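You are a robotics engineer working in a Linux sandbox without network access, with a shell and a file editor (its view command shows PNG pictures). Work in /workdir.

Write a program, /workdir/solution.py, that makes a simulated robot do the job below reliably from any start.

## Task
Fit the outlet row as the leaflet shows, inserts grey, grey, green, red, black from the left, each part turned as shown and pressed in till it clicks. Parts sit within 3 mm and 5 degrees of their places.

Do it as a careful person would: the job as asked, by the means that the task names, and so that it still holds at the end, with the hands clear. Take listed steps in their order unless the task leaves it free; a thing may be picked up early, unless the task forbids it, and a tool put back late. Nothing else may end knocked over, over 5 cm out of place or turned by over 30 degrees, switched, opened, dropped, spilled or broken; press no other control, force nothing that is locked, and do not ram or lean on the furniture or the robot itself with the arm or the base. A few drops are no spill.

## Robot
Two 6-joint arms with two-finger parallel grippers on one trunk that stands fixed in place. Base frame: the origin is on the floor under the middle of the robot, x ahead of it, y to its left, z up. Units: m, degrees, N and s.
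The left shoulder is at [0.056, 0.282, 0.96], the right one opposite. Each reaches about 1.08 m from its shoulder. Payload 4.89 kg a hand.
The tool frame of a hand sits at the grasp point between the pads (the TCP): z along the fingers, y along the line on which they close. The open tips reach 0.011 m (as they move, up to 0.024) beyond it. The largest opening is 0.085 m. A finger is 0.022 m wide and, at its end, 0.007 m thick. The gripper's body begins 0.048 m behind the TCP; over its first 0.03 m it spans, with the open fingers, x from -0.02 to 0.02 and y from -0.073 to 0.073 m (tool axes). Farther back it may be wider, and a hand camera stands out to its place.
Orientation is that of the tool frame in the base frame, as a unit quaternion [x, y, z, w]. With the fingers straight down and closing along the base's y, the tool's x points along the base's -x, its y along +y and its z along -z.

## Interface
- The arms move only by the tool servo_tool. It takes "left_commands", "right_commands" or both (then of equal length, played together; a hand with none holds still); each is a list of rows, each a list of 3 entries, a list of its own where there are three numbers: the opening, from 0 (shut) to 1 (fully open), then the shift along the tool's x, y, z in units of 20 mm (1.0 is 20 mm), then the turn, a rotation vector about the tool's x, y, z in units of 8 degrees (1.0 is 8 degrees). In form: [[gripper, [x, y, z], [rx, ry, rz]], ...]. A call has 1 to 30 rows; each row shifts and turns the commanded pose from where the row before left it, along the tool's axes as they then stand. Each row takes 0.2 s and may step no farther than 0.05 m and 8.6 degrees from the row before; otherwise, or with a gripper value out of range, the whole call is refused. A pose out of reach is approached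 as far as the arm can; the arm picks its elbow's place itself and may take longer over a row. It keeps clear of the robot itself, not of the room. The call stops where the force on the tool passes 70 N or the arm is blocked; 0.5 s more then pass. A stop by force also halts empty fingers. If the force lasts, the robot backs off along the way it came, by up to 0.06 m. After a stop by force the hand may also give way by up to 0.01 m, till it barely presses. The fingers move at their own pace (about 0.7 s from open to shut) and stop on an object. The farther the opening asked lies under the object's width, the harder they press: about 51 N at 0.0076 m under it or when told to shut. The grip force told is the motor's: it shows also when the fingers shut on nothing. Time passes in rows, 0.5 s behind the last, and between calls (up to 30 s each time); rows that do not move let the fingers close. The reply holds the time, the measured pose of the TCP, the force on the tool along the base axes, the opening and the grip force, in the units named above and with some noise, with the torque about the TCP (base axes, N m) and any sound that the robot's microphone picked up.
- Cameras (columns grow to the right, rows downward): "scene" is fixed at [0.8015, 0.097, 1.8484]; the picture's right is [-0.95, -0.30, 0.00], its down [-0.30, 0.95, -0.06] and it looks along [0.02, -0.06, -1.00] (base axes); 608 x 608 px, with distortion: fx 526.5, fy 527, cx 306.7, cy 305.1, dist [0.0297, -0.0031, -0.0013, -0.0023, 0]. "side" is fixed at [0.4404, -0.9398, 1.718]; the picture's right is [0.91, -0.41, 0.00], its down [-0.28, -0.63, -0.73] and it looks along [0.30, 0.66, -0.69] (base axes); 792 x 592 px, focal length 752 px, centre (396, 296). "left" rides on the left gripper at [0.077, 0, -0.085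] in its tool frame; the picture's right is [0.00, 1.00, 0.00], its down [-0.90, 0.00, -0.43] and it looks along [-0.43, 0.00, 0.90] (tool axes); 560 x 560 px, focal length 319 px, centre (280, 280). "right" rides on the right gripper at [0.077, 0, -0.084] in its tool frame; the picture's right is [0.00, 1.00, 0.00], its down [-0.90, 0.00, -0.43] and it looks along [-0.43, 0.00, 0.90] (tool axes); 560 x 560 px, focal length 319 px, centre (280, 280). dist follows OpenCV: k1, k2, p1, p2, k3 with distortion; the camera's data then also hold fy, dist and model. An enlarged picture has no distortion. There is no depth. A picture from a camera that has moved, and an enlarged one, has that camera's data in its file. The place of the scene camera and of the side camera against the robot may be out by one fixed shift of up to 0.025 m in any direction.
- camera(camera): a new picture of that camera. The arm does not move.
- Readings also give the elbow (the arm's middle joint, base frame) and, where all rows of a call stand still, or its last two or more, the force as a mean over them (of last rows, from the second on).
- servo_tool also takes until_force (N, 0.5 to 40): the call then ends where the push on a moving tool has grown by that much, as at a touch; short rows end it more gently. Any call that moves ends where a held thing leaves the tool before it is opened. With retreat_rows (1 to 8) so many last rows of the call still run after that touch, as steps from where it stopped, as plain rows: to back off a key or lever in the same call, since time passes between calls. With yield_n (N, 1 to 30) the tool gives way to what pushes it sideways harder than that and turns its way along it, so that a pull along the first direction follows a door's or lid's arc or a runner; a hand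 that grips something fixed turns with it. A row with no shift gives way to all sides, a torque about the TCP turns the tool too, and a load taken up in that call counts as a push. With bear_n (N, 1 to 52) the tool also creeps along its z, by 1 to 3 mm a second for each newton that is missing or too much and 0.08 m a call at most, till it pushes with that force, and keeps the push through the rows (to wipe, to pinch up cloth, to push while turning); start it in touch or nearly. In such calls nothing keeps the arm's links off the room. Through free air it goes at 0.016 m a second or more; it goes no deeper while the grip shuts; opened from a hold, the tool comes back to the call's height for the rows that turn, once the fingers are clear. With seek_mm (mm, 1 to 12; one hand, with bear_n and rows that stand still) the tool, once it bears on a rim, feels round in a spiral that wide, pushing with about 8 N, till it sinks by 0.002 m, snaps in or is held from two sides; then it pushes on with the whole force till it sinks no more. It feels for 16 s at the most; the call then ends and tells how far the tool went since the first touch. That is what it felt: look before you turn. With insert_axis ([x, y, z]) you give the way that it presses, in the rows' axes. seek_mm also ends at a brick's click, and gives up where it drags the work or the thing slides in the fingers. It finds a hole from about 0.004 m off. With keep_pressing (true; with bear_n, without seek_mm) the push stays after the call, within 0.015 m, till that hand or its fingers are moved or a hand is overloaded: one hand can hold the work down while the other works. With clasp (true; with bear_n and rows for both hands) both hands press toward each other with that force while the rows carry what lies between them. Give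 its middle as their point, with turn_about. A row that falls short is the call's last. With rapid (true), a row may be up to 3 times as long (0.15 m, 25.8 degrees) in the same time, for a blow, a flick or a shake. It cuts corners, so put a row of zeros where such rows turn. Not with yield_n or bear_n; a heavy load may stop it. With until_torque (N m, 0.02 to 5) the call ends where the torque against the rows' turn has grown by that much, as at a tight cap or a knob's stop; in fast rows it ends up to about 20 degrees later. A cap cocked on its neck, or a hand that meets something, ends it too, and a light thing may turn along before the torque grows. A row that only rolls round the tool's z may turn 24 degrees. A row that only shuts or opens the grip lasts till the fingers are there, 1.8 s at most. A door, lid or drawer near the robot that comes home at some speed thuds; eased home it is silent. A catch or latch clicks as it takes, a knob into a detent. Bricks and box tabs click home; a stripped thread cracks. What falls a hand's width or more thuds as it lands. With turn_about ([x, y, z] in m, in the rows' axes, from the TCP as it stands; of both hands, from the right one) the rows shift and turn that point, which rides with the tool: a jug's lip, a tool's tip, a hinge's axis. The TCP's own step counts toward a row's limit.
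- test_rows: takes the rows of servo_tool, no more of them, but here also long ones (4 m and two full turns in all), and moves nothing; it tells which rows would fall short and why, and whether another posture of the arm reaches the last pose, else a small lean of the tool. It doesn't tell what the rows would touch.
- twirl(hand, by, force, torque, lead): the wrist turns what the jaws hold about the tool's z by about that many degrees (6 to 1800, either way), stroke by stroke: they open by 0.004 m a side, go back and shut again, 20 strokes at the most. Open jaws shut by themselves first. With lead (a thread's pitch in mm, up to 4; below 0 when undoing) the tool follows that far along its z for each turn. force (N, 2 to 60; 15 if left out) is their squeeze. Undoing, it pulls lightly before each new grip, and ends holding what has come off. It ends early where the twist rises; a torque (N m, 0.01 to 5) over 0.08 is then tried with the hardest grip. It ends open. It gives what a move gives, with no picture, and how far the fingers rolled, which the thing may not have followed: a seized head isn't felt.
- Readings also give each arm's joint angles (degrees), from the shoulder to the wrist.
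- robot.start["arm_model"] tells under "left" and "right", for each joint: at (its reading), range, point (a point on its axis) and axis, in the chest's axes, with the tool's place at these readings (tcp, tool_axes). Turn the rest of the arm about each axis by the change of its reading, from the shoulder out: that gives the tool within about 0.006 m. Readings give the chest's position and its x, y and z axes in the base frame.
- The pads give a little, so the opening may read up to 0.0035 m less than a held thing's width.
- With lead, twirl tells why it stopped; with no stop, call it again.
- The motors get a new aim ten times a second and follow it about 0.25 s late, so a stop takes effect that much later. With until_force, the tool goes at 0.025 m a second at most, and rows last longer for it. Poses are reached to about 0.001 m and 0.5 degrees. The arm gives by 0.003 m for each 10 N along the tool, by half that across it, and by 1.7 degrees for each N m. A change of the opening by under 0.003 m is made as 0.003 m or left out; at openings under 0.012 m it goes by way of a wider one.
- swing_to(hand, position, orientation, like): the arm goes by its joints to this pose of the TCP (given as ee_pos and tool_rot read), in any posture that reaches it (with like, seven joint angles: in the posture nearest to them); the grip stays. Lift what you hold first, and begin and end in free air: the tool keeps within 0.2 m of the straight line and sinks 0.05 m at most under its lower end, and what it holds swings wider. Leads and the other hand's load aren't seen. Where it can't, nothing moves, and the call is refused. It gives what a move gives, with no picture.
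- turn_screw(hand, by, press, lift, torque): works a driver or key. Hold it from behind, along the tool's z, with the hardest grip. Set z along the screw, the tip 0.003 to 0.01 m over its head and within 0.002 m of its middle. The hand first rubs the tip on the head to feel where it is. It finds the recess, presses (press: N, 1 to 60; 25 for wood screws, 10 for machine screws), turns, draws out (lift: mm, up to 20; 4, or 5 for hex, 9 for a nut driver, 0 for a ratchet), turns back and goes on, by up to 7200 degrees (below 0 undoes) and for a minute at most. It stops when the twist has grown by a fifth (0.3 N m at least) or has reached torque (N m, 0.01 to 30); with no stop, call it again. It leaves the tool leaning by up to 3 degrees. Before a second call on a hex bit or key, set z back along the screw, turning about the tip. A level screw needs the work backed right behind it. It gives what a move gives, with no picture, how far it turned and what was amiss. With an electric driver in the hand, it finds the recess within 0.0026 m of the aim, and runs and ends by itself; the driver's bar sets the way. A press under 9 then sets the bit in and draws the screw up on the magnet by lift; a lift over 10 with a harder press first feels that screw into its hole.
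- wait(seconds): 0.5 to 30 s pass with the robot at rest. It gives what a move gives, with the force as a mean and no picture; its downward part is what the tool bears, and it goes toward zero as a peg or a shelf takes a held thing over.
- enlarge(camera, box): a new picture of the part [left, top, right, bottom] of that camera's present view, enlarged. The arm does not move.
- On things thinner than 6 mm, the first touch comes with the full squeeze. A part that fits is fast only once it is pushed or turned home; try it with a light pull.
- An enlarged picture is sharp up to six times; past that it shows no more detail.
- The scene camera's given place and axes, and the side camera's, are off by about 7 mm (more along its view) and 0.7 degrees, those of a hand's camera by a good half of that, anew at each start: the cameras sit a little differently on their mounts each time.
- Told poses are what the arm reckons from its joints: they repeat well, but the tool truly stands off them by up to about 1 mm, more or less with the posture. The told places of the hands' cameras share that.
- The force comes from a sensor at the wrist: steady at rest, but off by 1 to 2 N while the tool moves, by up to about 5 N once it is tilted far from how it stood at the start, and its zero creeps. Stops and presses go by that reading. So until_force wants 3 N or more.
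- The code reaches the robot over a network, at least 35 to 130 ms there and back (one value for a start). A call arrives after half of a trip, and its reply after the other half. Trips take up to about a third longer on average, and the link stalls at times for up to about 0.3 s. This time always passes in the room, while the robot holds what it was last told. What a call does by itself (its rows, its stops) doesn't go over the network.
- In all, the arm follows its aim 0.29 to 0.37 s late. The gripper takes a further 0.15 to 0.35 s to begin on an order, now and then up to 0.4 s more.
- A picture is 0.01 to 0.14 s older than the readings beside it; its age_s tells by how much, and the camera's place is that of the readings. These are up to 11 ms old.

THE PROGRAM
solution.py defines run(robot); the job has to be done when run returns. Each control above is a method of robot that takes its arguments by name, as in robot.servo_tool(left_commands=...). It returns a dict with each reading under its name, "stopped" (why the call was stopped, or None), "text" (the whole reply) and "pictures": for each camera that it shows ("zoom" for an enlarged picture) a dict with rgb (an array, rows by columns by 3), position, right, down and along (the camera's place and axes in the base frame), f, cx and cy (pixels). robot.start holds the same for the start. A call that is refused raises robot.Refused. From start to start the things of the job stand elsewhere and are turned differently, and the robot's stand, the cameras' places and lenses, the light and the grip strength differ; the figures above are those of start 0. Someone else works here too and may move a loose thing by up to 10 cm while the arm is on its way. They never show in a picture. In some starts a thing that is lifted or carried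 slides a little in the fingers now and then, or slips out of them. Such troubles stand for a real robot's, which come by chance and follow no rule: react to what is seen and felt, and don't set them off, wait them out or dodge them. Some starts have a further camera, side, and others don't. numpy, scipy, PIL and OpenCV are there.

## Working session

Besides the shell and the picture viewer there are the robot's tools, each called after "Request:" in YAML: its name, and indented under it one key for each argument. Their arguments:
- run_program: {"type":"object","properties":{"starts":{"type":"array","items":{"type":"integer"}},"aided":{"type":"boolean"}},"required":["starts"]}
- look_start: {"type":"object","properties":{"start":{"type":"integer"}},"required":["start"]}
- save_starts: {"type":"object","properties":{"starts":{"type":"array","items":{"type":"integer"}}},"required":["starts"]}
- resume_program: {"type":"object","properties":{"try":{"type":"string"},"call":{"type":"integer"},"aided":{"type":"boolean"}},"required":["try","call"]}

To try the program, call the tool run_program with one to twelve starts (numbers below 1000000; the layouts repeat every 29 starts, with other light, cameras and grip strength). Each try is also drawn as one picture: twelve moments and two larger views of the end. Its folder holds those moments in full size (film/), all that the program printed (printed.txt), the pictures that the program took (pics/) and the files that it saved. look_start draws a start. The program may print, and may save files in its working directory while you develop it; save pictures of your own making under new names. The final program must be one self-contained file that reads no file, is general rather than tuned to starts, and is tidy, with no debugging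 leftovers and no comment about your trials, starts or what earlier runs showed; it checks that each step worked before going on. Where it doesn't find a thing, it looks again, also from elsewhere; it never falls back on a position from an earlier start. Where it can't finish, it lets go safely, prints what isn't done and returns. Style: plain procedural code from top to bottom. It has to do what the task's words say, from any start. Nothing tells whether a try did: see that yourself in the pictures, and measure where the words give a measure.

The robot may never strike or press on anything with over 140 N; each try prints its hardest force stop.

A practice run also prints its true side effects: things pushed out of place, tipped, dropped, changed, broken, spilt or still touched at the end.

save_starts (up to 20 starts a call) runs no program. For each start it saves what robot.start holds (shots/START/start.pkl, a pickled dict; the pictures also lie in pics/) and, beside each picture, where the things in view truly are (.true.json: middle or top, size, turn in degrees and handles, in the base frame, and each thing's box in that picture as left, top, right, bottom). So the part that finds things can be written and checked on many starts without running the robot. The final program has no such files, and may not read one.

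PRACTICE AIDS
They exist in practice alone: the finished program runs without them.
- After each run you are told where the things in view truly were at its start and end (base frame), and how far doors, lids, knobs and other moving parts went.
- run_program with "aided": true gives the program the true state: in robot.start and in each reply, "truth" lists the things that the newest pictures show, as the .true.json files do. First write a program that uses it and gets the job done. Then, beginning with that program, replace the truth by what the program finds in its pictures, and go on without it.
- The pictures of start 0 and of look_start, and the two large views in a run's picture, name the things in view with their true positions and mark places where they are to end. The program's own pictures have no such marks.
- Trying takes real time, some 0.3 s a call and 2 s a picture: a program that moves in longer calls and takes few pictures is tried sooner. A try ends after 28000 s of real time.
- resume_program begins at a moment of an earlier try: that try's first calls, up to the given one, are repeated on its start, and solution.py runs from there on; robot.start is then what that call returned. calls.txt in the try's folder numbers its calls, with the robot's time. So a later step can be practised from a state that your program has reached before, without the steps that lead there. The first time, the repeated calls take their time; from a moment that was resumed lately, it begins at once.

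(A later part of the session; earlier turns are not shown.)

View /tmp/m.png

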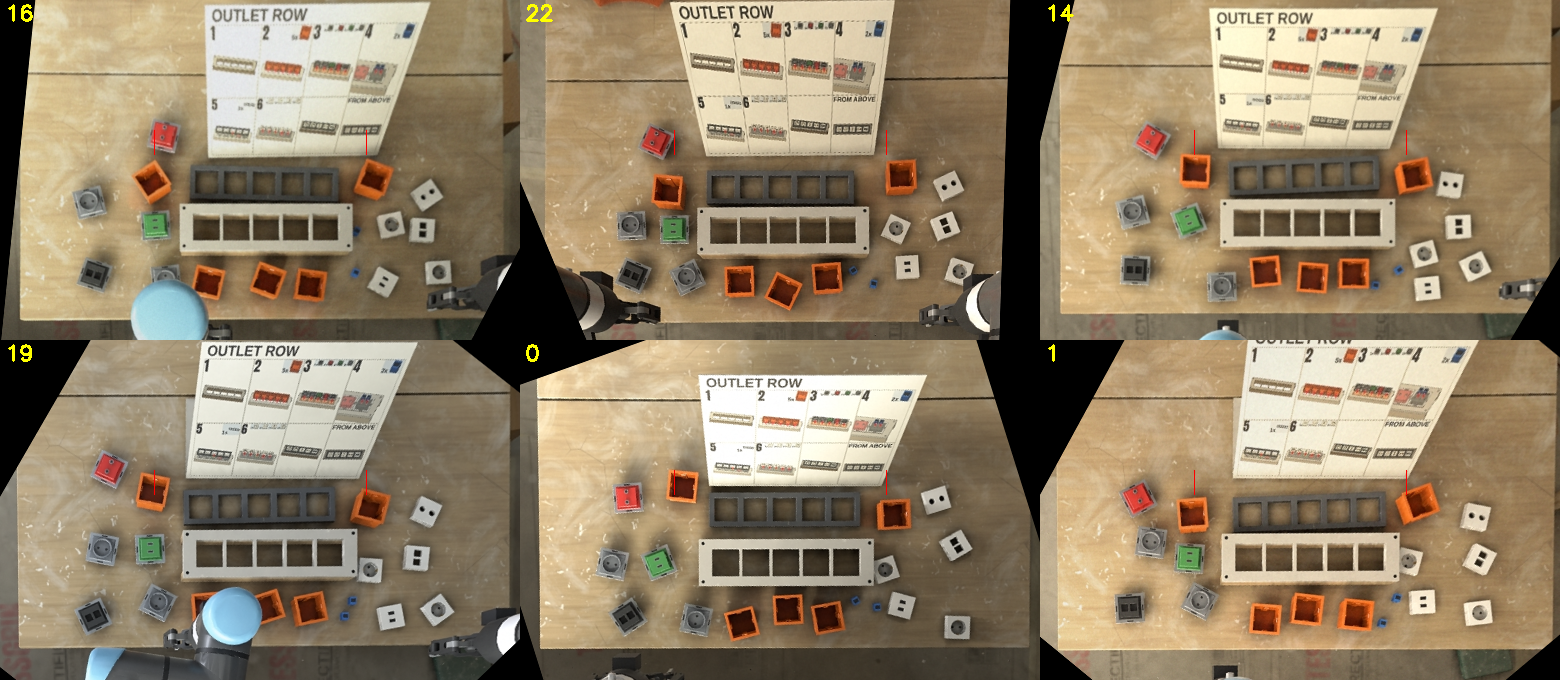

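```bash
cd /workdir && wc -l src/*.py dev/*.py build.sh && cat build.sh && cat src/a_model.py src/b_motion.py
```

```text
   173 src/a_model.py
   152 src/b_motion.py
   165 src/c_vision.py
   277 src/d_find.py
   319 src/e_handle.py
   185 src/f_fit.py
    52 dev/ba.py
    41 dev/ba2.py
    29 dev/drops.py
    28 dev/e1.py
    23 dev/e10.py
    32 dev/e11.py
    31 dev/e12.py
    13 dev/e13.py
    40 dev/e14.py
    47 dev/e15.py
     9 dev/e16.py
    43 dev/e2.py
    21 dev/e3.py
    16 dev/e4.py
    14 dev/e5.py
    39 dev/e6.py
    32 dev/e7.py
    20 dev/e8.py
    31 dev/e9.py
     9 dev/ed.py
    36 dev/geo.py
    57 dev/hooks.py
    20 dev/kin.py
    11 dev/last.py
    47 dev/lib0.py
    53 dev/m_drop.py
    24 dev/main.py
    40 dev/off.py
    11 dev/pics.py
    11 dev/showlog.py
    13 dev/stat.py
    11 build.sh
  2175 total
#!/bin/bash
# build.sh dev/eN.py [snapfile]
cd /workdir
cat src/*.py dev/hooks.py > solution.py
if [ -n "$2" ]; then python - "$2" >> solution.py <<'P'
import sys,base64,zlib,re
print("STATE=(%s,%r)"%(re.search(r'snap(\d+)',sys.argv[1]).group(1),base64.b64encode(zlib.compress(open(sys.argv[1],'rb').read())).decode()))
P
else echo "STATE=None" >> solution.py; fi
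cat $1 >> solution.py
python -m pyflakes solution.py 2>/dev/null | grep -v -E "redefinition|imported but" ; python -c "import ast;ast.parse(open('solution.py').read())"
"""Fit the outlet row as the leaflet shows: boxes, inserts, jacks, frame, covers.

Lengths are in mm and angles in degrees; poses are 4 x 4 matrices in the base frame.
A part's origin is the middle of its underside and its x runs along the finished row.
"""
import itertools
import re
from collections import Counter

import cv2
import numpy as np
from numpy.linalg import inv, norm
from scipy.optimize import least_squares
from scipy.spatial.transform import Rotation


# ---------------------------------------------------------------- poses

def shift(x=0.0, y=0.0, z=0.0):
    pose = np.eye(4)
    pose[:3, 3] = x, y, z
    return pose


def twist(move, rotation):
    pose = shift(*move)
    pose[:3, :3] = Rotation.from_rotvec(rotation, degrees=True).as_matrix()
    return pose


def turn(x=0.0, y=0.0, z=0.0):
    return twist((0, 0, 0), (x, y, z))


def placed(pose, points):
    return np.asarray(points, float) @ pose[:3, :3].T + pose[:3, 3]


def offset(start, end):
    """Shift and rotation vector from one pose to another, in the first one's axes."""
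    step = inv(start) @ end
    return step[:3, 3], Rotation.from_matrix(step[:3, :3]).as_rotvec(degrees=True)


def heading(pose):
    return np.degrees(np.arctan2(pose[1, 0], pose[0, 0]))


def slant(pose):
    return np.degrees(np.arccos(min(pose[2, 2], 1)))


def apart(a, b):
    return norm(a[:2, 3] - b[:2, 3])


def block(xs, ys, zs):
    return np.array(list(itertools.product(xs, ys, zs)), float)


# ---------------------------------------------------------------- the parts
# An edge sample is x, y, z, the outward normal's x and y, a tone and a wall. The tone is 1 where
# the outside is the brighter, -1 where it is the darker and 0 where it may be either. A wall is
# the height of the face below the edge (below 0 in a hole): where it shows, its foot is the outline.

def rectangle(width, depth, z, tone, x=0.0, y=0.0):
    samples = []
    for nx, ny in ((1, 0), (0, 1), (-1, 0), (0, -1)):
        side = depth if nx else width
        for s in np.linspace(-0.42, 0.42, int(np.clip(side / 4, 3, 40))) * side:
            samples.append([x + nx * width / 2 - ny * s, y + ny * depth / 2 + nx * s, z, nx, ny, tone, 0])
    return np.array(samples)


def circle(diameter, z, tone, x=0.0, y=0.0):
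    angles = np.linspace(0, 2 * np.pi, 12 if diameter < 20 else 24, endpoint=False)
    return np.array([[x + np.cos(a) * diameter / 2, y + np.sin(a) * diameter / 2, z,
                      np.cos(a), np.sin(a), tone, 0] for a in angles])


def both(shape, *size, x=0.0, y=0.0):
    return np.vstack([shape(*size, x, y), shape(*size, -x, -y)])


def moved(edges, x=0.0, z=0.0):
    return edges + [x, 0, z, 0, 0, 0, 0]


def walled(edges, wall):
    return edges + [0, 0, 0, 0, 0, 0, wall]


SLOT_X = [-142.0, -71.0, 0.0, 71.0, 142.0]
POCKET_X = [-10.5, 10.5]
ROW = ["grey", "grey", "green", "red", "black"]
PANEL_TOP = 51.7
STEPS = ([("box", None, SLOT_X[slot]) for slot in (2, 1, 3, 0, 4)]
         + [("insert", colour, x) for colour, x in zip(ROW, SLOT_X)]
         + [("jack", None, SLOT_X[4] + x) for x in POCKET_X]
         + [("frame", None, 0.0)]
         + [("cover", colour, x) for colour, x in zip(ROW, SLOT_X)])
# The panel's top plate, as strips (x, y, width, depth) round its five openings.
STRIPS = ([(x, 0, 31, 110) for x in (-189.5, 189.5)] + [(x + 35.5, 0, 7, 110) for x in SLOT_X[:-1]]
          + [(0, y, 410, 23) for y in (-43.5, 43.5)])

BOARD = np.vstack([rectangle(409.8, 110.1, PANEL_TOP, -1),
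                   both(circle, 7.5, PANEL_TOP, 1, x=195, y=45),
                   both(circle, 7.5, PANEL_TOP, 1, x=195, y=-45)])
OPENING = rectangle(63.9, 63.9, PANEL_TOP, 1)

SIZE = {"panel": (410, 110, PANEL_TOP), "box": (69.3, 69.3, 44), "insert": (69, 69, 36.6),
        "jack": (15, 17, 16.2), "frame": (367, 83, 12.4), "cover": (55, 55, 13.3)}
OUTLINE = {
    "panel": np.vstack([BOARD] + [moved(OPENING, x) for x in SLOT_X]),
    "box": np.vstack([rectangle(68.9, 68.9, 44, 0), rectangle(57.2, 57.2, 44, 0)]),
    "insert": np.vstack([rectangle(68.9, 68.9, 27.7, 0), rectangle(55.5, 55.5, 27.7, 1),
                         both(rectangle, 14, 3, 27.7, 1, y=31), both(rectangle, 3, 14, 27.7, 1, x=31)]),
    "jack": np.vstack([rectangle(15, 17, 16.2, 0), rectangle(11.7, 9.1, 16.2, 1)]),
    "frame": np.vstack([rectangle(366.6, 82.3, 12.4, 0)] + [rectangle(56.2, 56.2, 12.4, 0, x) for x in SLOT_X]),
    "cover": walled(rectangle(54.8, 54.8, 13.3, -1), 13.3)}
# What tells the inserts, and the covers that go on them, apart and shows how they are turned.
MARKS = {
    "insert": {"grey": both(circle, 6, 30.3, 1, x=9.5),
               "green": both(rectangle, 11.6, 4.4, 37, 1, y=9),
               "red": both(circle, 6.7, 41.8, 1, x=12.5),
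               "black": both(rectangle, 15.4, 17.4, 36.4, 0, x=10.5)},
    "cover": {"grey": np.vstack([both(circle, 5.9, 2.2, 1, x=9.5), walled(circle(36, 13.3, 1), -5.5)]),
              "green": walled(both(rectangle, 14.8, 7.9, 13.3, 1, y=9), -1.7),
              "red": walled(both(circle, 14, 13.3, 1, x=12.5), -5.5),
              "black": walled(both(rectangle, 17, 19, 13.3, 1, x=10.5), -5.5)}}


def edges_of(part):
    kind = part["kind"]
    return np.vstack([OUTLINE[kind], MARKS[kind][part["colour"]]]) if kind in MARKS else OUTLINE[kind]


def corners_of(part):
    width, depth, height = SIZE[part["kind"]]
    return placed(part["pose"], block((-width / 2, width / 2), (-depth / 2, depth / 2), (0, height)))


# ---------------------------------------------------------------- the hands

SIDE = {"left": 1, "right": -1}
OTHER = {"left": "right", "right": "left"}
DOWN = turn(y=180)
FULL_OPENING = 85.0
LENS = np.array([77.0, 0.0, -85.0])
LENS_AXIS = np.array([-0.43, 0.0, 0.903])


def tip(opening):
    """How far the fingertips reach beyond the TCP."""
    return np.interp(opening, (0, 22, 45, 55, 69, 80, 85), (24.3, 24.4, 22.3, 20.5, 17.2, 13.3, 11.0))


def hand_blocks(opening):
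    """Convex pieces of the fingers and the palm, as corner points in the tool frame."""
    inner, end = opening / 2, tip(opening)
    pieces = [block((-20, 20), (-38, 38), (-80, -53))]
    for side in (1, -1):
        knuckle = block((-14, 14), (side * (inner + 3), side * (inner + 31)), (end - 58, end - 46))
        pieces += [block((-11, 11), (side * inner, side * (inner + 8)), (end - 38, end)),
                   np.vstack([knuckle, block((-11, 11), (side * inner, side * (inner + 8)), (end - 11,))]),
                   np.vstack([knuckle, block((-20, 20), (side * 10, side * 68), (-80,))])]
    return pieces


def hand_points(opening):
    """Points all over the hand, its camera included, in the tool frame."""
    pieces = hand_blocks(opening) + [block((62, 92), (-20, 20), (-105, -78)), block((-65, 40), (-38, 38), (-110, -80))]
    return np.vstack([np.linspace(a, b, 9) for piece in pieces for a, b in itertools.combinations(piece, 2)])

# ---------------------------------------------------------------- moving

class Trouble(Exception):
    """A step did not go as it should."""


cell = {}


def begin(robot):
    cell.clear()
    cell.update(robot=robot, start=robot.start, reply=robot.start, jaws={}, mount={}, lens={}, panel={},
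                to_do=list(STEPS), loose=[], fitted=[], load=None, lost=None, bumps=[], latched=False)
    for hand in SIDE:
        cell["jaws"][hand] = FULL_OPENING
        cell["mount"][hand] = np.eye(4)
        cell["lens"][hand] = inv(tool(hand)) @ told_lens(robot.start["pictures"][hand])


def ask(control, **arguments):
    """Call the robot, and listen whether the part in work snaps in or pops out again."""
    try:
        reply = getattr(cell["robot"], control)(**arguments)
    except cell["robot"].Refused as refusal:
        raise Trouble(f"the robot refused a call: {refusal}")
    for row in reply["text"].split("\n"):
        for sound in re.findall("snap|click|pop", row) if row.startswith("heard") else []:
            cell["latched"] = sound != "pop"
    return reply


def tool(hand):
    pose = shift(*np.multiply(cell["reply"][hand + "_ee_pos"], 1000))
    pose[:3, :3] = Rotation.from_quat(cell["reply"][hand + "_tool_rot"]).as_matrix()
    return pose


def opening(hand):
    return cell["reply"][hand + "_grip_width"] * 1000


def joints_for(hand, pose, angles=None):
    """Joint angles that reach the pose with the elbow still bent, or None."""
    model = cell["start"]["arm_model"][hand]
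    chest = shift(*np.multiply(cell["start"]["chest position"], 1000))
    axes, points = np.array(model["axis"]), np.array(model["point"]) * 1000
    home = shift(*np.multiply(model["tcp"], 1000))
    home[:3, :3] = np.transpose(model["tool_axes"])
    low, high = np.transpose(model["range"])
    angles = np.array(model["at"] if angles is None else angles, float)
    for _ in range(25):
        link, lines, pivots = chest, [], []
        turns = Rotation.from_rotvec(axes * (angles - model["at"])[:, None], degrees=True).as_matrix()
        for axis, point, rotation in zip(axes, points, turns):
            lines.append(link[:3, :3] @ axis)
            pivots.append(placed(link, point))
            joint = shift(*(point - rotation @ point))
            joint[:3, :3] = rotation
            link = link @ joint
        now = link @ home
        spin = Rotation.from_matrix(pose[:3, :3] @ now[:3, :3].T).as_rotvec()
        error = np.r_[pose[:3, 3] - now[:3, 3], 300 * spin]
        if norm(error) < 0.5:
            return angles if angles[3] > 14 and abs(angles[6]) < high[6] - 5 else None
        slope = np.hstack([np.cross(lines, now[:3, 3] - np.array(pivots)), 300 * np.array(lines)]).T
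        step = np.degrees(slope.T @ np.linalg.solve(slope @ slope.T + 10 * np.eye(6), error))
        angles = np.clip(angles + step * min(1, 25 / np.abs(step).max()), low, high)
    return None


def reachable(hand, *poses):
    return all(joints_for(hand, pose) is not None for pose in poses)


def servo(hand, poses, **options):
    """Play one row for each pose. Tells whether a force that was asked for ended the call."""
    rows = []
    for last, pose in zip([tool(hand)] + poses, poses):
        move, rotation = offset(last, pose)
        rows.append([cell["jaws"][hand] / FULL_OPENING, (move / 20).tolist(), (rotation / 8).tolist()])
    cell["reply"] = ask("servo_tool", **{hand + "_commands": rows}, **options)
    stop = cell["reply"]["stopped"] or ""
    if "left the tool" in stop:
        if cell["load"]:
            raise slipped()
    elif stop and "as was asked" not in stop and "bear_n" not in options:
        raise Trouble(stop)
    return "as was asked" in stop


def line(start, end, step=40.0):
    """Evenly spaced poses after start up to end; the wrist turns through the base's heading."""
    swing = heading(end @ DOWN) - heading(start @ DOWN)
    lean = Rotation.from_matrix((turn(z=swing) @ start)[:3, :3].T @ end[:3, :3]).as_rotvec(degrees=True)
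    way = end[:3, 3] - start[:3, 3]
    count = max(1, int(np.ceil(max(norm(way) / step, (abs(swing) + norm(lean)) / 8))))
    poses = []
    for share in np.arange(1, count + 1) / count:
        pose = turn(z=swing * share) @ start @ turn(*lean * share)
        pose[:3, 3] = start[:3, 3] + way * share
        poses.append(pose)
    return poses


def go(hand, *stations, jaws=None, step=40.0):
    """Move through free air by way of the stations and come to rest at the last."""
    if jaws is not None:
        cell["jaws"][hand] = float(np.clip(jaws, 0, FULL_OPENING))
    poses = [tool(hand)]
    for station in stations:
        poses += line(poses[-1], station, step)
    poses = poses[1:] + [poses[-1]]
    for first in range(0, len(poses), 30):
        servo(hand, poses[first:first + 30])


def set_jaws(hand, jaws):
    cell["jaws"][hand] = float(np.clip(jaws, 0, FULL_OPENING))
    servo(hand, [tool(hand)] * 3)


def line_up(hand, goal, within=0.8, twisted=0.8):
    """Go to a pose nearby and take out the error that the arm leaves over."""
    go(hand, goal, step=25)
    for _ in range(5):
        move, rotation = offset(tool(hand), goal)
        miss = goal[:3, :3] @ move
        if norm(miss[:2]) < within and abs(miss[2]) < 1.5 and norm(rotation[:2]) < 0.7 and abs(rotation[2]) < twisted:
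            return
        go(hand, tool(hand) @ twist(move * (0.7 if norm(move) < 1 else 1), rotation))
    if norm(offset(tool(hand), goal)[0]) > 3:
        raise Trouble("the arm does not get there")


def sink(hand, depth, force=4.0, step=2.0, up=(0, 0, 1)):
    """Move down by the depth, or till the force is met; tells whether it was."""
    end = shift(*np.multiply(up, -depth)) @ tool(hand)
    return servo(hand, line(tool(hand), end, max(step, depth / 29)), until_force=force)


def rise(hand, height, jaws=None):
    """Go straight up, also out of a push that the arm has given way to."""
    goal = tool(hand)[2, 3] + height
    for _ in range(3):
        if goal - tool(hand)[2, 3] > 3:
            go(hand, shift(z=goal - tool(hand)[2, 3]) @ tool(hand), jaws=jaws, step=25)


def park_pose(hand):
    return shift(520, SIDE[hand] * 430, 1000) @ DOWN
```

```bash
cd /workdir && cat src/c_vision.py
```

```text
# ---------------------------------------------------------------- seeing

def told_lens(picture):
    pose = shift(*np.multiply(picture["position"], 1000))
    axes = np.transpose([picture["right"], picture["down"], picture["along"]])
    pose[:3, :3] = Rotation.from_matrix(axes).as_matrix()
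    return pose


def view_of(picture, hand):
    told = told_lens(picture)
    view = dict(told=told, pose=told @ cell["mount"][hand], f=picture["f"],
                centre=np.array([picture["cx"], picture["cy"]]) - 0.5,
                image=cv2.GaussianBlur(picture["rgb"].astype(np.float32), (0, 0), 0.8),
                hidden=np.zeros(picture["rgb"].shape[:2], np.uint8))
    for piece in hand_blocks(opening(hand)):
        hide(view, placed(tool(hand), piece))
    return view


def look(hand):
    return view_of(ask("camera", camera=hand)["pictures"][hand], hand)


def look_closely(hand, points):
    """An enlarged picture that holds the points."""
    first = cell["start"]["pictures"][hand]
    wide = dict(pose=tool(hand) @ cell["lens"][hand] @ cell["mount"][hand],
                f=first["f"], centre=np.array([first["cx"], first["cy"]]))
    pixels, size = project(wide, points)[0], first["rgb"].shape[0]
    half = np.clip(np.ptp(pixels, axis=0).max() / 2 + 12, size / 12, size / 2)
    middle = np.clip((pixels.min(0) + pixels.max(0)) / 2, half, size - half)
    box = [int(round(v)) for v in np.r_[middle - half, middle + half]]
    return view_of(ask("enlarge", camera=hand, box=box)["pictures"]["zoom"], hand)


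def project(view, points):
    local = placed(inv(view["pose"]), points)
    depth = np.maximum(local[..., 2], 1.0)
    return local[..., :2] / depth[..., None] * view["f"] + view["centre"], depth


def hide(view, corners):
    """Mark what a convex body covers in the picture."""
    hull = cv2.convexHull(np.clip(project(view, corners)[0], -20000, 20000).astype(np.int32))
    cv2.fillConvexPoly(view["hidden"], hull, 1)
    cv2.polylines(view["hidden"], [hull], True, 1, 7)


def sample(image, pixels, border=0):
    pixels = np.atleast_3d(pixels.astype(np.float32)) if pixels.ndim > 2 else pixels.astype(np.float32)[None]
    return cv2.remap(image, pixels, None, cv2.INTER_LINEAR, borderValue=border)


def in_sight(view, points):
    return sample(view["hidden"], project(view, points)[0], 1)[0] == 0


def trace(view, edges, pose, reach):
    """Look for each edge sample within the reach. Gives the samples' places, for each the normal of the plane
    through the lens and the edge found and its gap from that plane, and which were in sight and which found."""
    points = placed(pose, edges[:, :3])
    outward = edges[:, 3:5] @ pose[:3, :2].T
    facing = ((view["pose"][:3, 3] - points) * outward).sum(1) * edges[:, 6] > 0
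    points = points - np.outer(facing * np.abs(edges[:, 6]), pose[:3, 2])
    pixels, depth = project(view, points)
    along = project(view, points + 0.1 * np.cross(pose[:3, 2], outward))[0] - pixels
    along /= norm(along, axis=1)[:, None] + 1e-9
    across = along[:, ::-1] * [1, -1]
    across *= np.sign(((project(view, points + 0.1 * outward)[0] - pixels) * across).sum(1))[:, None]
    span = max(2, int(round(reach * view["f"] / np.median(depth))))
    steps = np.arange(-span - 2, span + 3)
    strip = pixels[:, None] + across[:, None] * steps[:, None]
    profile = sum(sample(view["image"], strip + side * along[:, None]) for side in (-1.5, 0, 1.5)) / 3
    change = (profile[:, 2:] - profile[:, :-2]) / 2
    strength = np.where(edges[:, 5:6] * change.sum(2) < 0, 0, norm(change, axis=2))
    middle, before, after = strength[:, 1:-1], strength[:, :-2], strength[:, 2:]
    peaks = np.where((middle >= before) & (middle >= after), middle, 0)
    best = np.arange(len(edges)), (peaks * np.exp(-(steps[2:-2] / span) ** 2)).argmax(1)
    bend = np.minimum(before[best] + after[best] - 2 * middle[best], -1e-6)
    found_at = pixels + across * (steps[2:-2][best[1]] + (before[best] - after[best]) / (2 * bend))[:, None]
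    rays = np.c_[(found_at - view["centre"]) / view["f"], np.ones(len(edges))]
    planes = np.cross(rays, np.c_[along, np.zeros(len(edges))]) @ view["pose"][:3, :3].T
    planes /= norm(planes, axis=1)[:, None] + 1e-9
    seen = ~sample(view["hidden"], strip, 1).any(1)
    gaps = ((points - view["pose"][:3, 3]) * planes).sum(1)
    return points, planes, gaps, seen, seen & (peaks[best] > 2.5 + 0.012 * profile.mean((1, 2)))


def grain(view, pose):
    """The distance from an edge that still counts as lying on it."""
    return 0.25 + 0.6 * norm(pose[:3, 3] - view["pose"][:3, 3]) / view["f"]


def support(view, edges, pose, slack=1.0):
    """The share of the edge samples in sight that the picture bears out, in the worse of the two directions."""
    near = slack * grain(view, pose)
    gaps, seen, found = trace(view, edges, pose, 1.5 * near)[2:]
    on_edge = found & (np.abs(gaps) < near)
    lengthwise = np.abs(edges[:, 3]) < np.abs(edges[:, 4])
    return min(on_edge[group].sum() / max(seen[group].sum(), 0.4 * min(group.sum(), 60))
               for group in (lengthwise, ~lengthwise))


# How far a fit may leave its first guess: in x, y, z, and turning about them.
LYING = (10, 10, 0.05, 0.01, 0.01, 10)
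LEVEL = (10, 10, 10, 0.01, 0.01, 10)
FREE = (10, 10, 10, 5, 5, 10)


def fit(view, edges, guess, freedom, reach=3.0, more_views=()):
    """The pose near the guess at which the edges lie on those in the picture."""
    pose, near = guess, grain(view, guess)
    stiffness = 1 / np.square(freedom)
    for span in np.geomspace(max(reach, near), near, 6):
        traces = [trace(one, edges, pose, span) for one in (view, *more_views)]
        points, planes, gaps, _, found = map(np.concatenate, zip(*traces))
        points, planes, gaps = points[found], planes[found], gaps[found]
        slope = np.c_[planes, np.radians(np.cross(points - pose[:3, 3], planes))]
        slope = np.c_[slope[:, :3] @ pose[:3, :3], slope[:, 3:] @ pose[:3, :3]]
        drift, step = np.r_[offset(guess, pose)], np.zeros(6)
        for scale in span * np.array([1, 0.5, 0.25, 0.2, 0.2]):
            weight = 1 / (scale ** 2 + (gaps + slope @ step) ** 2)
            step = -np.linalg.solve(slope.T @ (slope * weight[:, None]) + np.diag(stiffness),
                                    slope.T @ (weight * gaps) + stiffness * drift)
        pose = pose @ twist(step[:3], step[3:])
    return pose


def best_fit(view, edges, guesses, freedom, reach):
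    return max((fit(view, edges, guess, freedom, reach) for guess in guesses), key=lambda pose: support(view, edges, pose))


def propose(view, edges, floor, span, yaws, count, grid=1.5):
    """Scores and likely poses of a flat outline whose part lies on the floor, within the span round its origin."""
    steps = np.arange(-span, span + grid, grid)
    xs, ys = np.meshgrid(steps, steps)
    pixels = project(view, placed(floor, np.dstack([xs, ys, np.full_like(xs, edges[0, 2])])))[0]
    blur = 0.4 * grid * view["f"] / (view["pose"][2, 3] - floor[2, 3])
    flat = np.log(sample(cv2.GaussianBlur(view["image"], (0, 0), blur), pixels) + 25)
    dx, dy = cv2.Sobel(flat, -1, 1, 0, scale=1 / 8), cv2.Sobel(flat, -1, 0, 1, scale=1 / 8)
    field = np.dstack([(dx * dx - dy * dy).sum(2), 2 * (dx * dy).sum(2)])
    field /= norm(field, axis=2, keepdims=True) + 0.003
    field[cv2.dilate(sample(view["hidden"], pixels, 1), np.ones((3, 3))) > 0] = 0
    field = cv2.split(cv2.GaussianBlur(field, (0, 0), 0.7))
    radius = int(norm(edges[:, :2], axis=1).max() / grid) + 2
    scores = []
    for yaw in yaws:
        cells = np.round(placed(turn(z=yaw), edges[:, :3])[:, 1::-1] / grid).astype(int) + radius
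        doubled = 2 * (np.arctan2(edges[:, 4], edges[:, 3]) + np.radians(yaw))
        score = 0
        for layer, weights in zip(field, (np.cos(doubled), np.sin(doubled))):
            kernel = np.zeros((2 * radius + 1,) * 2, np.float32)
            np.add.at(kernel, tuple(cells.T), weights / len(edges))
            score = score + cv2.filter2D(layer, -1, kernel, borderType=cv2.BORDER_CONSTANT)
        scores.append(score)
    best, which = np.max(scores, 0), np.argmax(scores, 0)
    poses = []
    for _ in range(count):
        row, column = np.unravel_index(best.argmax(), best.shape)
        poses.append((best[row, column], floor @ shift(steps[column], steps[row]) @ turn(z=yaws[which[row, column]])))
        cv2.circle(best, (int(column), int(row)), max(3, min(radius // 2, 20)), -1, -1)
    return poses
```

```bash
cd /workdir && cat src/d_find.py
```

```text
# ---------------------------------------------------------------- finding the panel

def lens_on(point, distance, yaw, lean):
    """The tool pose from which the hand's camera looks at the point."""
    return shift(*point) @ turn(z=yaw) @ turn(y=-lean) @ DOWN @ shift(*-(LENS + LENS_AXIS * distance))


def solve_mount(sightings, floor=None):
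    """How the camera sits on its hand, and where the level panel is, from several looks at it."""
    probes = block((-120, 120), (-55, 55), (PANEL_TOP,))
    first = sightings[0][1]

    def unpack(x):
        x_y = first[:2, 3] + x[6:8]
        height = first[2, 3] + x[8] if floor is None else floor
        return twist(x[:3], x[3:6]), shift(*x_y, height) @ turn(z=heading(first) + x[9])

    def misfit(x):
        mount, panel = unpack(x)
        gaps = [placed(view["told"] @ mount @ inv(view["pose"]) @ seen, probes) - placed(panel, probes)
                for view, seen in sightings]
        return np.r_[np.ravel(gaps), x[:3] * 0.1, x[3:6]]

    answer = least_squares(misfit, np.zeros(10), loss="soft_l1", f_scale=0.5)
    return *unpack(answer.x), np.sqrt(np.mean(answer.fun[:-6] ** 2))


def spot_panel(hand):
    """A first idea of the panel's pose, from high above the bench."""
    for x, y in ((740, 90), (700, 30), (780, 140)):
        go(hand, shift(x, SIDE[hand] * y, 1000) @ DOWN)
        view = look(hand)
        guesses = [propose(view, OUTLINE["panel"], shift(x + 80, 0, floor), 330, np.arange(-110, -69, 2), 1, 3)[0]
                   for floor in range(700, 781, 20)]
        panel = fit(view, OUTLINE["panel"], max(guesses, key=lambda guess: guess[0])[1], LEVEL, 8)
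        if support(view, OUTLINE["panel"], panel) > 0.45:
            return panel
    raise Trouble("the panel was not found")


def measure_panel(hand):
    """Calibrate the hand's camera on the panel, and feel how high the panel's end is."""
    panel, side = spot_panel(hand), -SIDE[hand]
    sightings = []
    for yaw, lean in ((70, 10), (0, 25), (-70, 10), (0, 0), (35, 15), (-35, 15)):
        pose = lens_on(placed(panel, (side * 100, 0, PANEL_TOP)), 250, yaw, lean)
        if len(sightings) == 4 or not reachable(hand, pose):
            continue
        go(hand, pose)
        view = look_closely(hand, placed(panel, block((side * -20, side * 205), (-55, 55), (PANEL_TOP,))))
        seen = propose(view, OUTLINE["panel"], shift(*panel[:3, 3]), 240, [heading(panel)], 1)[0][1]
        seen = fit(view, OUTLINE["panel"], fit(view, OUTLINE["panel"], seen, LEVEL, 6), FREE, 1.5)
        if support(view, OUTLINE["panel"], seen) > 0.45 and apart(seen, panel) < 20:
            sightings.append((view, seen))
    if len(sightings) < 3:
        raise Trouble("the panel could not be measured")
    panel = solve_mount(sightings)[1]
    above = shift(*placed(panel, (side * 190, 0, PANEL_TOP + tip(0) + 10))) @ DOWN
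    go(hand, shift(z=30) @ above, above, jaws=0)
    if not sink(hand, 20, step=1):
        raise Trouble("the panel is not where it was seen")
    floor = tool(hand)[2, 3] - tip(0) - PANEL_TOP
    rise(hand, 50, jaws=FULL_OPENING)
    cell["mount"][hand], cell["panel"][hand], _ = solve_mount(sightings, floor)


# ---------------------------------------------------------------- finding the parts

TOP = {"box": np.vstack([rectangle(63, 63, 44, 0), rectangle(40, 40, 44, 0)]),
       "insert": rectangle(24, 36, 36.6, 0), "jack": both(rectangle, 8, 0.5, 16.2, 0, y=6.5),
       "frame": both(rectangle, 340, 1, 12.4, 0, y=34.5), "cover": rectangle(47, 47, 13.3, 0)}
HUES = {"box": ["orange"], "insert": ["red", "green", "dark"], "jack": ["blue"], "frame": ["dark"], "cover": ["white"]}
YAWS = {"box": np.arange(0, 90, 5), "insert": np.arange(0, 90, 5), "jack": np.arange(0, 180, 10),
        "frame": np.arange(-120, -59, 2), "cover": np.arange(0, 90, 5)}


def colour_at(view, points):
    seen = points[in_sight(view, points)]
    return np.median(sample(view["image"], project(view, seen)[0])[0], axis=0) + 8 if len(seen) else np.full(3, np.nan)


def hue_of(view, kind, pose, bench):
    """The colour of a part's top, judged against that of the bench."""
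    red, green, blue = np.log(colour_at(view, placed(pose, TOP[kind][:, :3])) / bench)
    if red - green > 0.4 and blue - green > -0.05:
        return "red"
    if red - blue > 0.3:
        return "orange"
    if blue - red > 0.65 and blue - green > 0.35:
        return "blue"
    if green - red > 0.45:
        return "green"
    if blue - red > 0.1:
        return "white" if green > 0.1 else "dark"
    return None


def gap_to(part, points):
    """How far the points are from the block that holds the part; below 0 inside it."""
    size = np.array(SIZE[part["kind"]])
    beyond = np.abs(placed(inv(part["pose"]), points) - (0, 0, size[2] / 2)) - size / 2
    return norm(np.maximum(beyond, 0), axis=-1) + np.minimum(beyond.max(-1), 0)


def overlap(a, b):
    return any(gap_to(one, placed(other["pose"], OUTLINE[other["kind"]][:, :3] * (0.8, 0.8, 0.3))).min() < 0
               for one, other in ((a, b), (b, a)))


def as_in_leaflet(pose, hand):
    """Of the two headings at which a part looks the same, the one that needs less turning, clockwise by choice."""
    relative = heading(inv(cell["panel"][hand]) @ pose)
    return pose if -40.5 <= relative < 139.5 else pose @ turn(z=180)


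def inspect(hand, kind, guess, colours=None):
    """Look closely at what may be a part: gives its colour and exact pose, or None."""
    view = look_closely(hand, corners_of({"kind": kind, "pose": guess}))
    shade(view, hand, guess)
    choices = []
    for quarter in (0,) if kind in ("box", "frame") else (0, 90):
        starts = [guess @ shift(x, y) @ turn(z=quarter) for x, y in itertools.product((0, 5, -5), repeat=2)]
        rough = best_fit(view, OUTLINE[kind], starts, LYING, 4)
        for colour in colours or MARKS.get(kind, [None]):
            part = {"kind": kind, "colour": colour}
            pose = fit(view, edges_of(part), rough, LYING, 1)
            scores = [support(view, OUTLINE[kind], pose, 1.5)]
            scores += [support(view, MARKS[kind][colour], pose, 1.5)] if kind in MARKS else []
            choices.append((scores, {**part, "pose": as_in_leaflet(pose, hand)}))
    scores, part = max(choices, key=lambda choice: sum(choice[0]))
    note("inspect", hand, kind, part["colour"], fmt(part["pose"]), np.round(scores, 2), np.round(sorted(sum(c[0]) for c in choices)[::-1][1:2], 2))
    return part if min(scores) > 0.5 else None


def shade(view, hand, pose):
    """Mark what the panel hides of a part that lies on the bench."""
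    panel = cell["panel"][hand]
    if pose[2, 3] < panel[2, 3] + 5:
        for x, y, width, depth in [(0, 0, 410, 110)] if cell["fitted"] else STRIPS:
            hide(view, placed(panel @ shift(x, y), block((-width / 2, width / 2), (-depth / 2, depth / 2), (39, PANEL_TOP))))


def forget(part):
    cell["loose"] = [other for other in cell["loose"] if other is not part]


def remember(part):
    cell["loose"] = [other for other in cell["loose"] if not overlap(part, other)] + [part]


def still_there(view, part):
    edges = OUTLINE[part["kind"]]
    return support(view, edges, fit(view, edges, part["pose"], LYING, 2.5), 1.3)


def scan(hand):
    """Add the parts that the hand's camera sees from where it is to the map of loose parts."""
    view, panel = look(hand), cell["panel"][hand]
    bench = colour_at(view, placed(panel, block(range(-450, 451, 10), range(-160, 171, 10), (0,))))
    shade(view, hand, panel)
    for kind in SIZE:
        if kind not in [step[0] for step in cell["to_do"]]:
            continue
        floor = shift(*view["pose"][:2, 3] + view["pose"][:2, 2] * 200, panel[2, 3])
        for score, pose in propose(view, OUTLINE[kind], floor, 280, YAWS[kind], 1 if kind == "frame" else 10):
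            if score < 0.25 or placed(inv(panel), pose[:3, 3])[1] > 260:
                continue
            pose = fit(view, OUTLINE[kind], pose, LYING, 10 if kind == "cover" else 3)
            hue, score = hue_of(view, kind, pose, bench), support(view, OUTLINE[kind], pose, 1.3)
            if hue not in HUES[kind] or score < (0.7 if kind == "frame" else 0.4):
                continue
            if any(still_there(view, part) > score - 0.1 for part in cell["loose"] if overlap(part, {"kind": kind, "pose": pose})):
                continue
            colours = {"red": ["red"], "green": ["green"], "dark": ["grey", "black"]}[hue] if kind == "insert" else None
            part = inspect(hand, kind, pose, colours)
            if part:
                remember(part)


def survey(hand, spots):
    for x, y, z in spots:
        go(hand, shift(x, SIDE[hand] * y, z) @ DOWN, jaws=FULL_OPENING)
        scan(hand)


SURVEY = [(760, 60, 1000), (760, 300, 980), (880, 330, 980)]
SECOND_SURVEY = [(840, 110, 930), (700, 170, 940), (720, 420, 960), (850, 470, 960), (870, 230, 930)]


def missing():
    """The kinds and colours of which fewer parts are known than are still to be fitted."""
    known = Counter((part["kind"], part["colour"]) for part in cell["loose"])
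    return Counter(step[:2] for step in cell["to_do"]) - known


def hand_at_work():
    return max(SIDE, key=lambda hand: apart(tool(hand), park_pose(hand)))


def search(wanted, near):
    """Look for the wanted kinds of part from ever more places, the nearest to the given pose first."""
    spots = [(hand, spot) for spots in (SURVEY, SECOND_SURVEY)
             for hand in sorted(SIDE, key=lambda hand: -SIDE[hand] * near[1, 3])
             for spot in sorted(spots, key=lambda spot: apart(shift(spot[0] - 50, SIDE[hand] * spot[1]), near))]
    for hand, spot in spots:
        if not any(missing()[name] for name in wanted):
            return
        call_up(hand)
        rise(hand, spot[2] - tool(hand)[2, 3])
        survey(hand, [spot])


def lost(part, why):
    """The trouble to raise when it is no longer known just where a part is."""
    forget(part)
    cell["lost"] = part
    return Trouble(why)


def slipped():
    load, cell["load"] = cell["load"], None
    part = {**load["part"], "pose": tool(load["hand"]) @ load["held"]}
    return lost(part, f"the {part['kind']} slipped out of the fingers")


SLANTS = [np.eye(4)] + [turn(z=way) @ turn(x=angle) @ turn(z=-way) for angle in (15, 30) for way in range(0, 360, 45)]


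def look_round(hand, floor, span):
    """Pictures of what lies round the floor's origin, from three sides if the arm can."""
    views = []
    for yaw, lean in ((0, 0), (60, 10), (-60, 10), (0, 20), (40, 25), (-40, 25)):
        station = lens_on(placed(floor, (0, 0, PANEL_TOP)), 230, yaw, lean)
        if len(views) < 3 and reachable(hand, station):
            call_up(hand)
            rise(hand, station[2, 3] - tool(hand)[2, 3])
            go(hand, station, jaws=FULL_OPENING)
            views.append(look_closely(hand, placed(floor, block((-100, 100), (-span, span), (30,)))))
    return views


def place_in_space(views, kind, floor):
    """The pose of a part not yet known that lies near the floor's origin, at any height and slant, or None."""
    edges, best = OUTLINE[kind], (0.55, None)
    known = [part["pose"][:3, 3] for part in cell["loose"] + cell["fitted"] if part["kind"] == kind]
    for tilt, height in itertools.product(SLANTS, range(-20, 101, 10)):
        for score, guess in propose(views[0], edges, floor @ shift(z=height) @ tilt, 100, YAWS[kind], 4):
            if score > 0.2 and -8 < guess[2, 3] - floor[2, 3] < 90:
                pose = fit(views[0], edges, guess, FREE, 4, views[1:])
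                score = np.mean([support(view, edges, pose, 1.3) for view in views])
                if score > best[0] and all(norm(pose[:3, 3] - other) > 11 for other in known):
                    best = score, pose
        if best[0] > 0.8:
            break
    note("placed", kind, round(best[0], 2), best[1] is not None and fmt(best[1]))
    return best[1]


def track_down(part):
    """Find a lost part again. It may have been moved on the bench, or have fallen and lie aslant on something."""
    kind, name = part["kind"], (part["kind"], part["colour"])
    middle = shift(*part["pose"][:2, 3], cell["panel"]["left"][2, 3])
    for floor in [middle] + [shift(*turn(z=way)[:3, 0] * 110) @ middle for way in range(0, 360, 60)]:
        if missing()[name] and abs(placed(inv(cell["panel"]["left"]), floor[:3, 3])[1]) < 200:
            hand = hand_at_work() if abs(floor[1, 3]) < 150 else hand_for(floor)
            views = look_round(hand, floor, SIZE[kind][0] / 2 + 65)
            scan(hand)
            pose = place_in_space(views, kind, floor) if missing()[name] and len(views) > 1 else None
            seen = pose is not None and inspect(hand, kind, pose, [part["colour"]])
            if seen:
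                cell["loose"].append(seen)
    search([name], middle)
    if missing()[name]:
        raise Trouble(f"the {kind} was not found again")
    cell["lost"] = None
```

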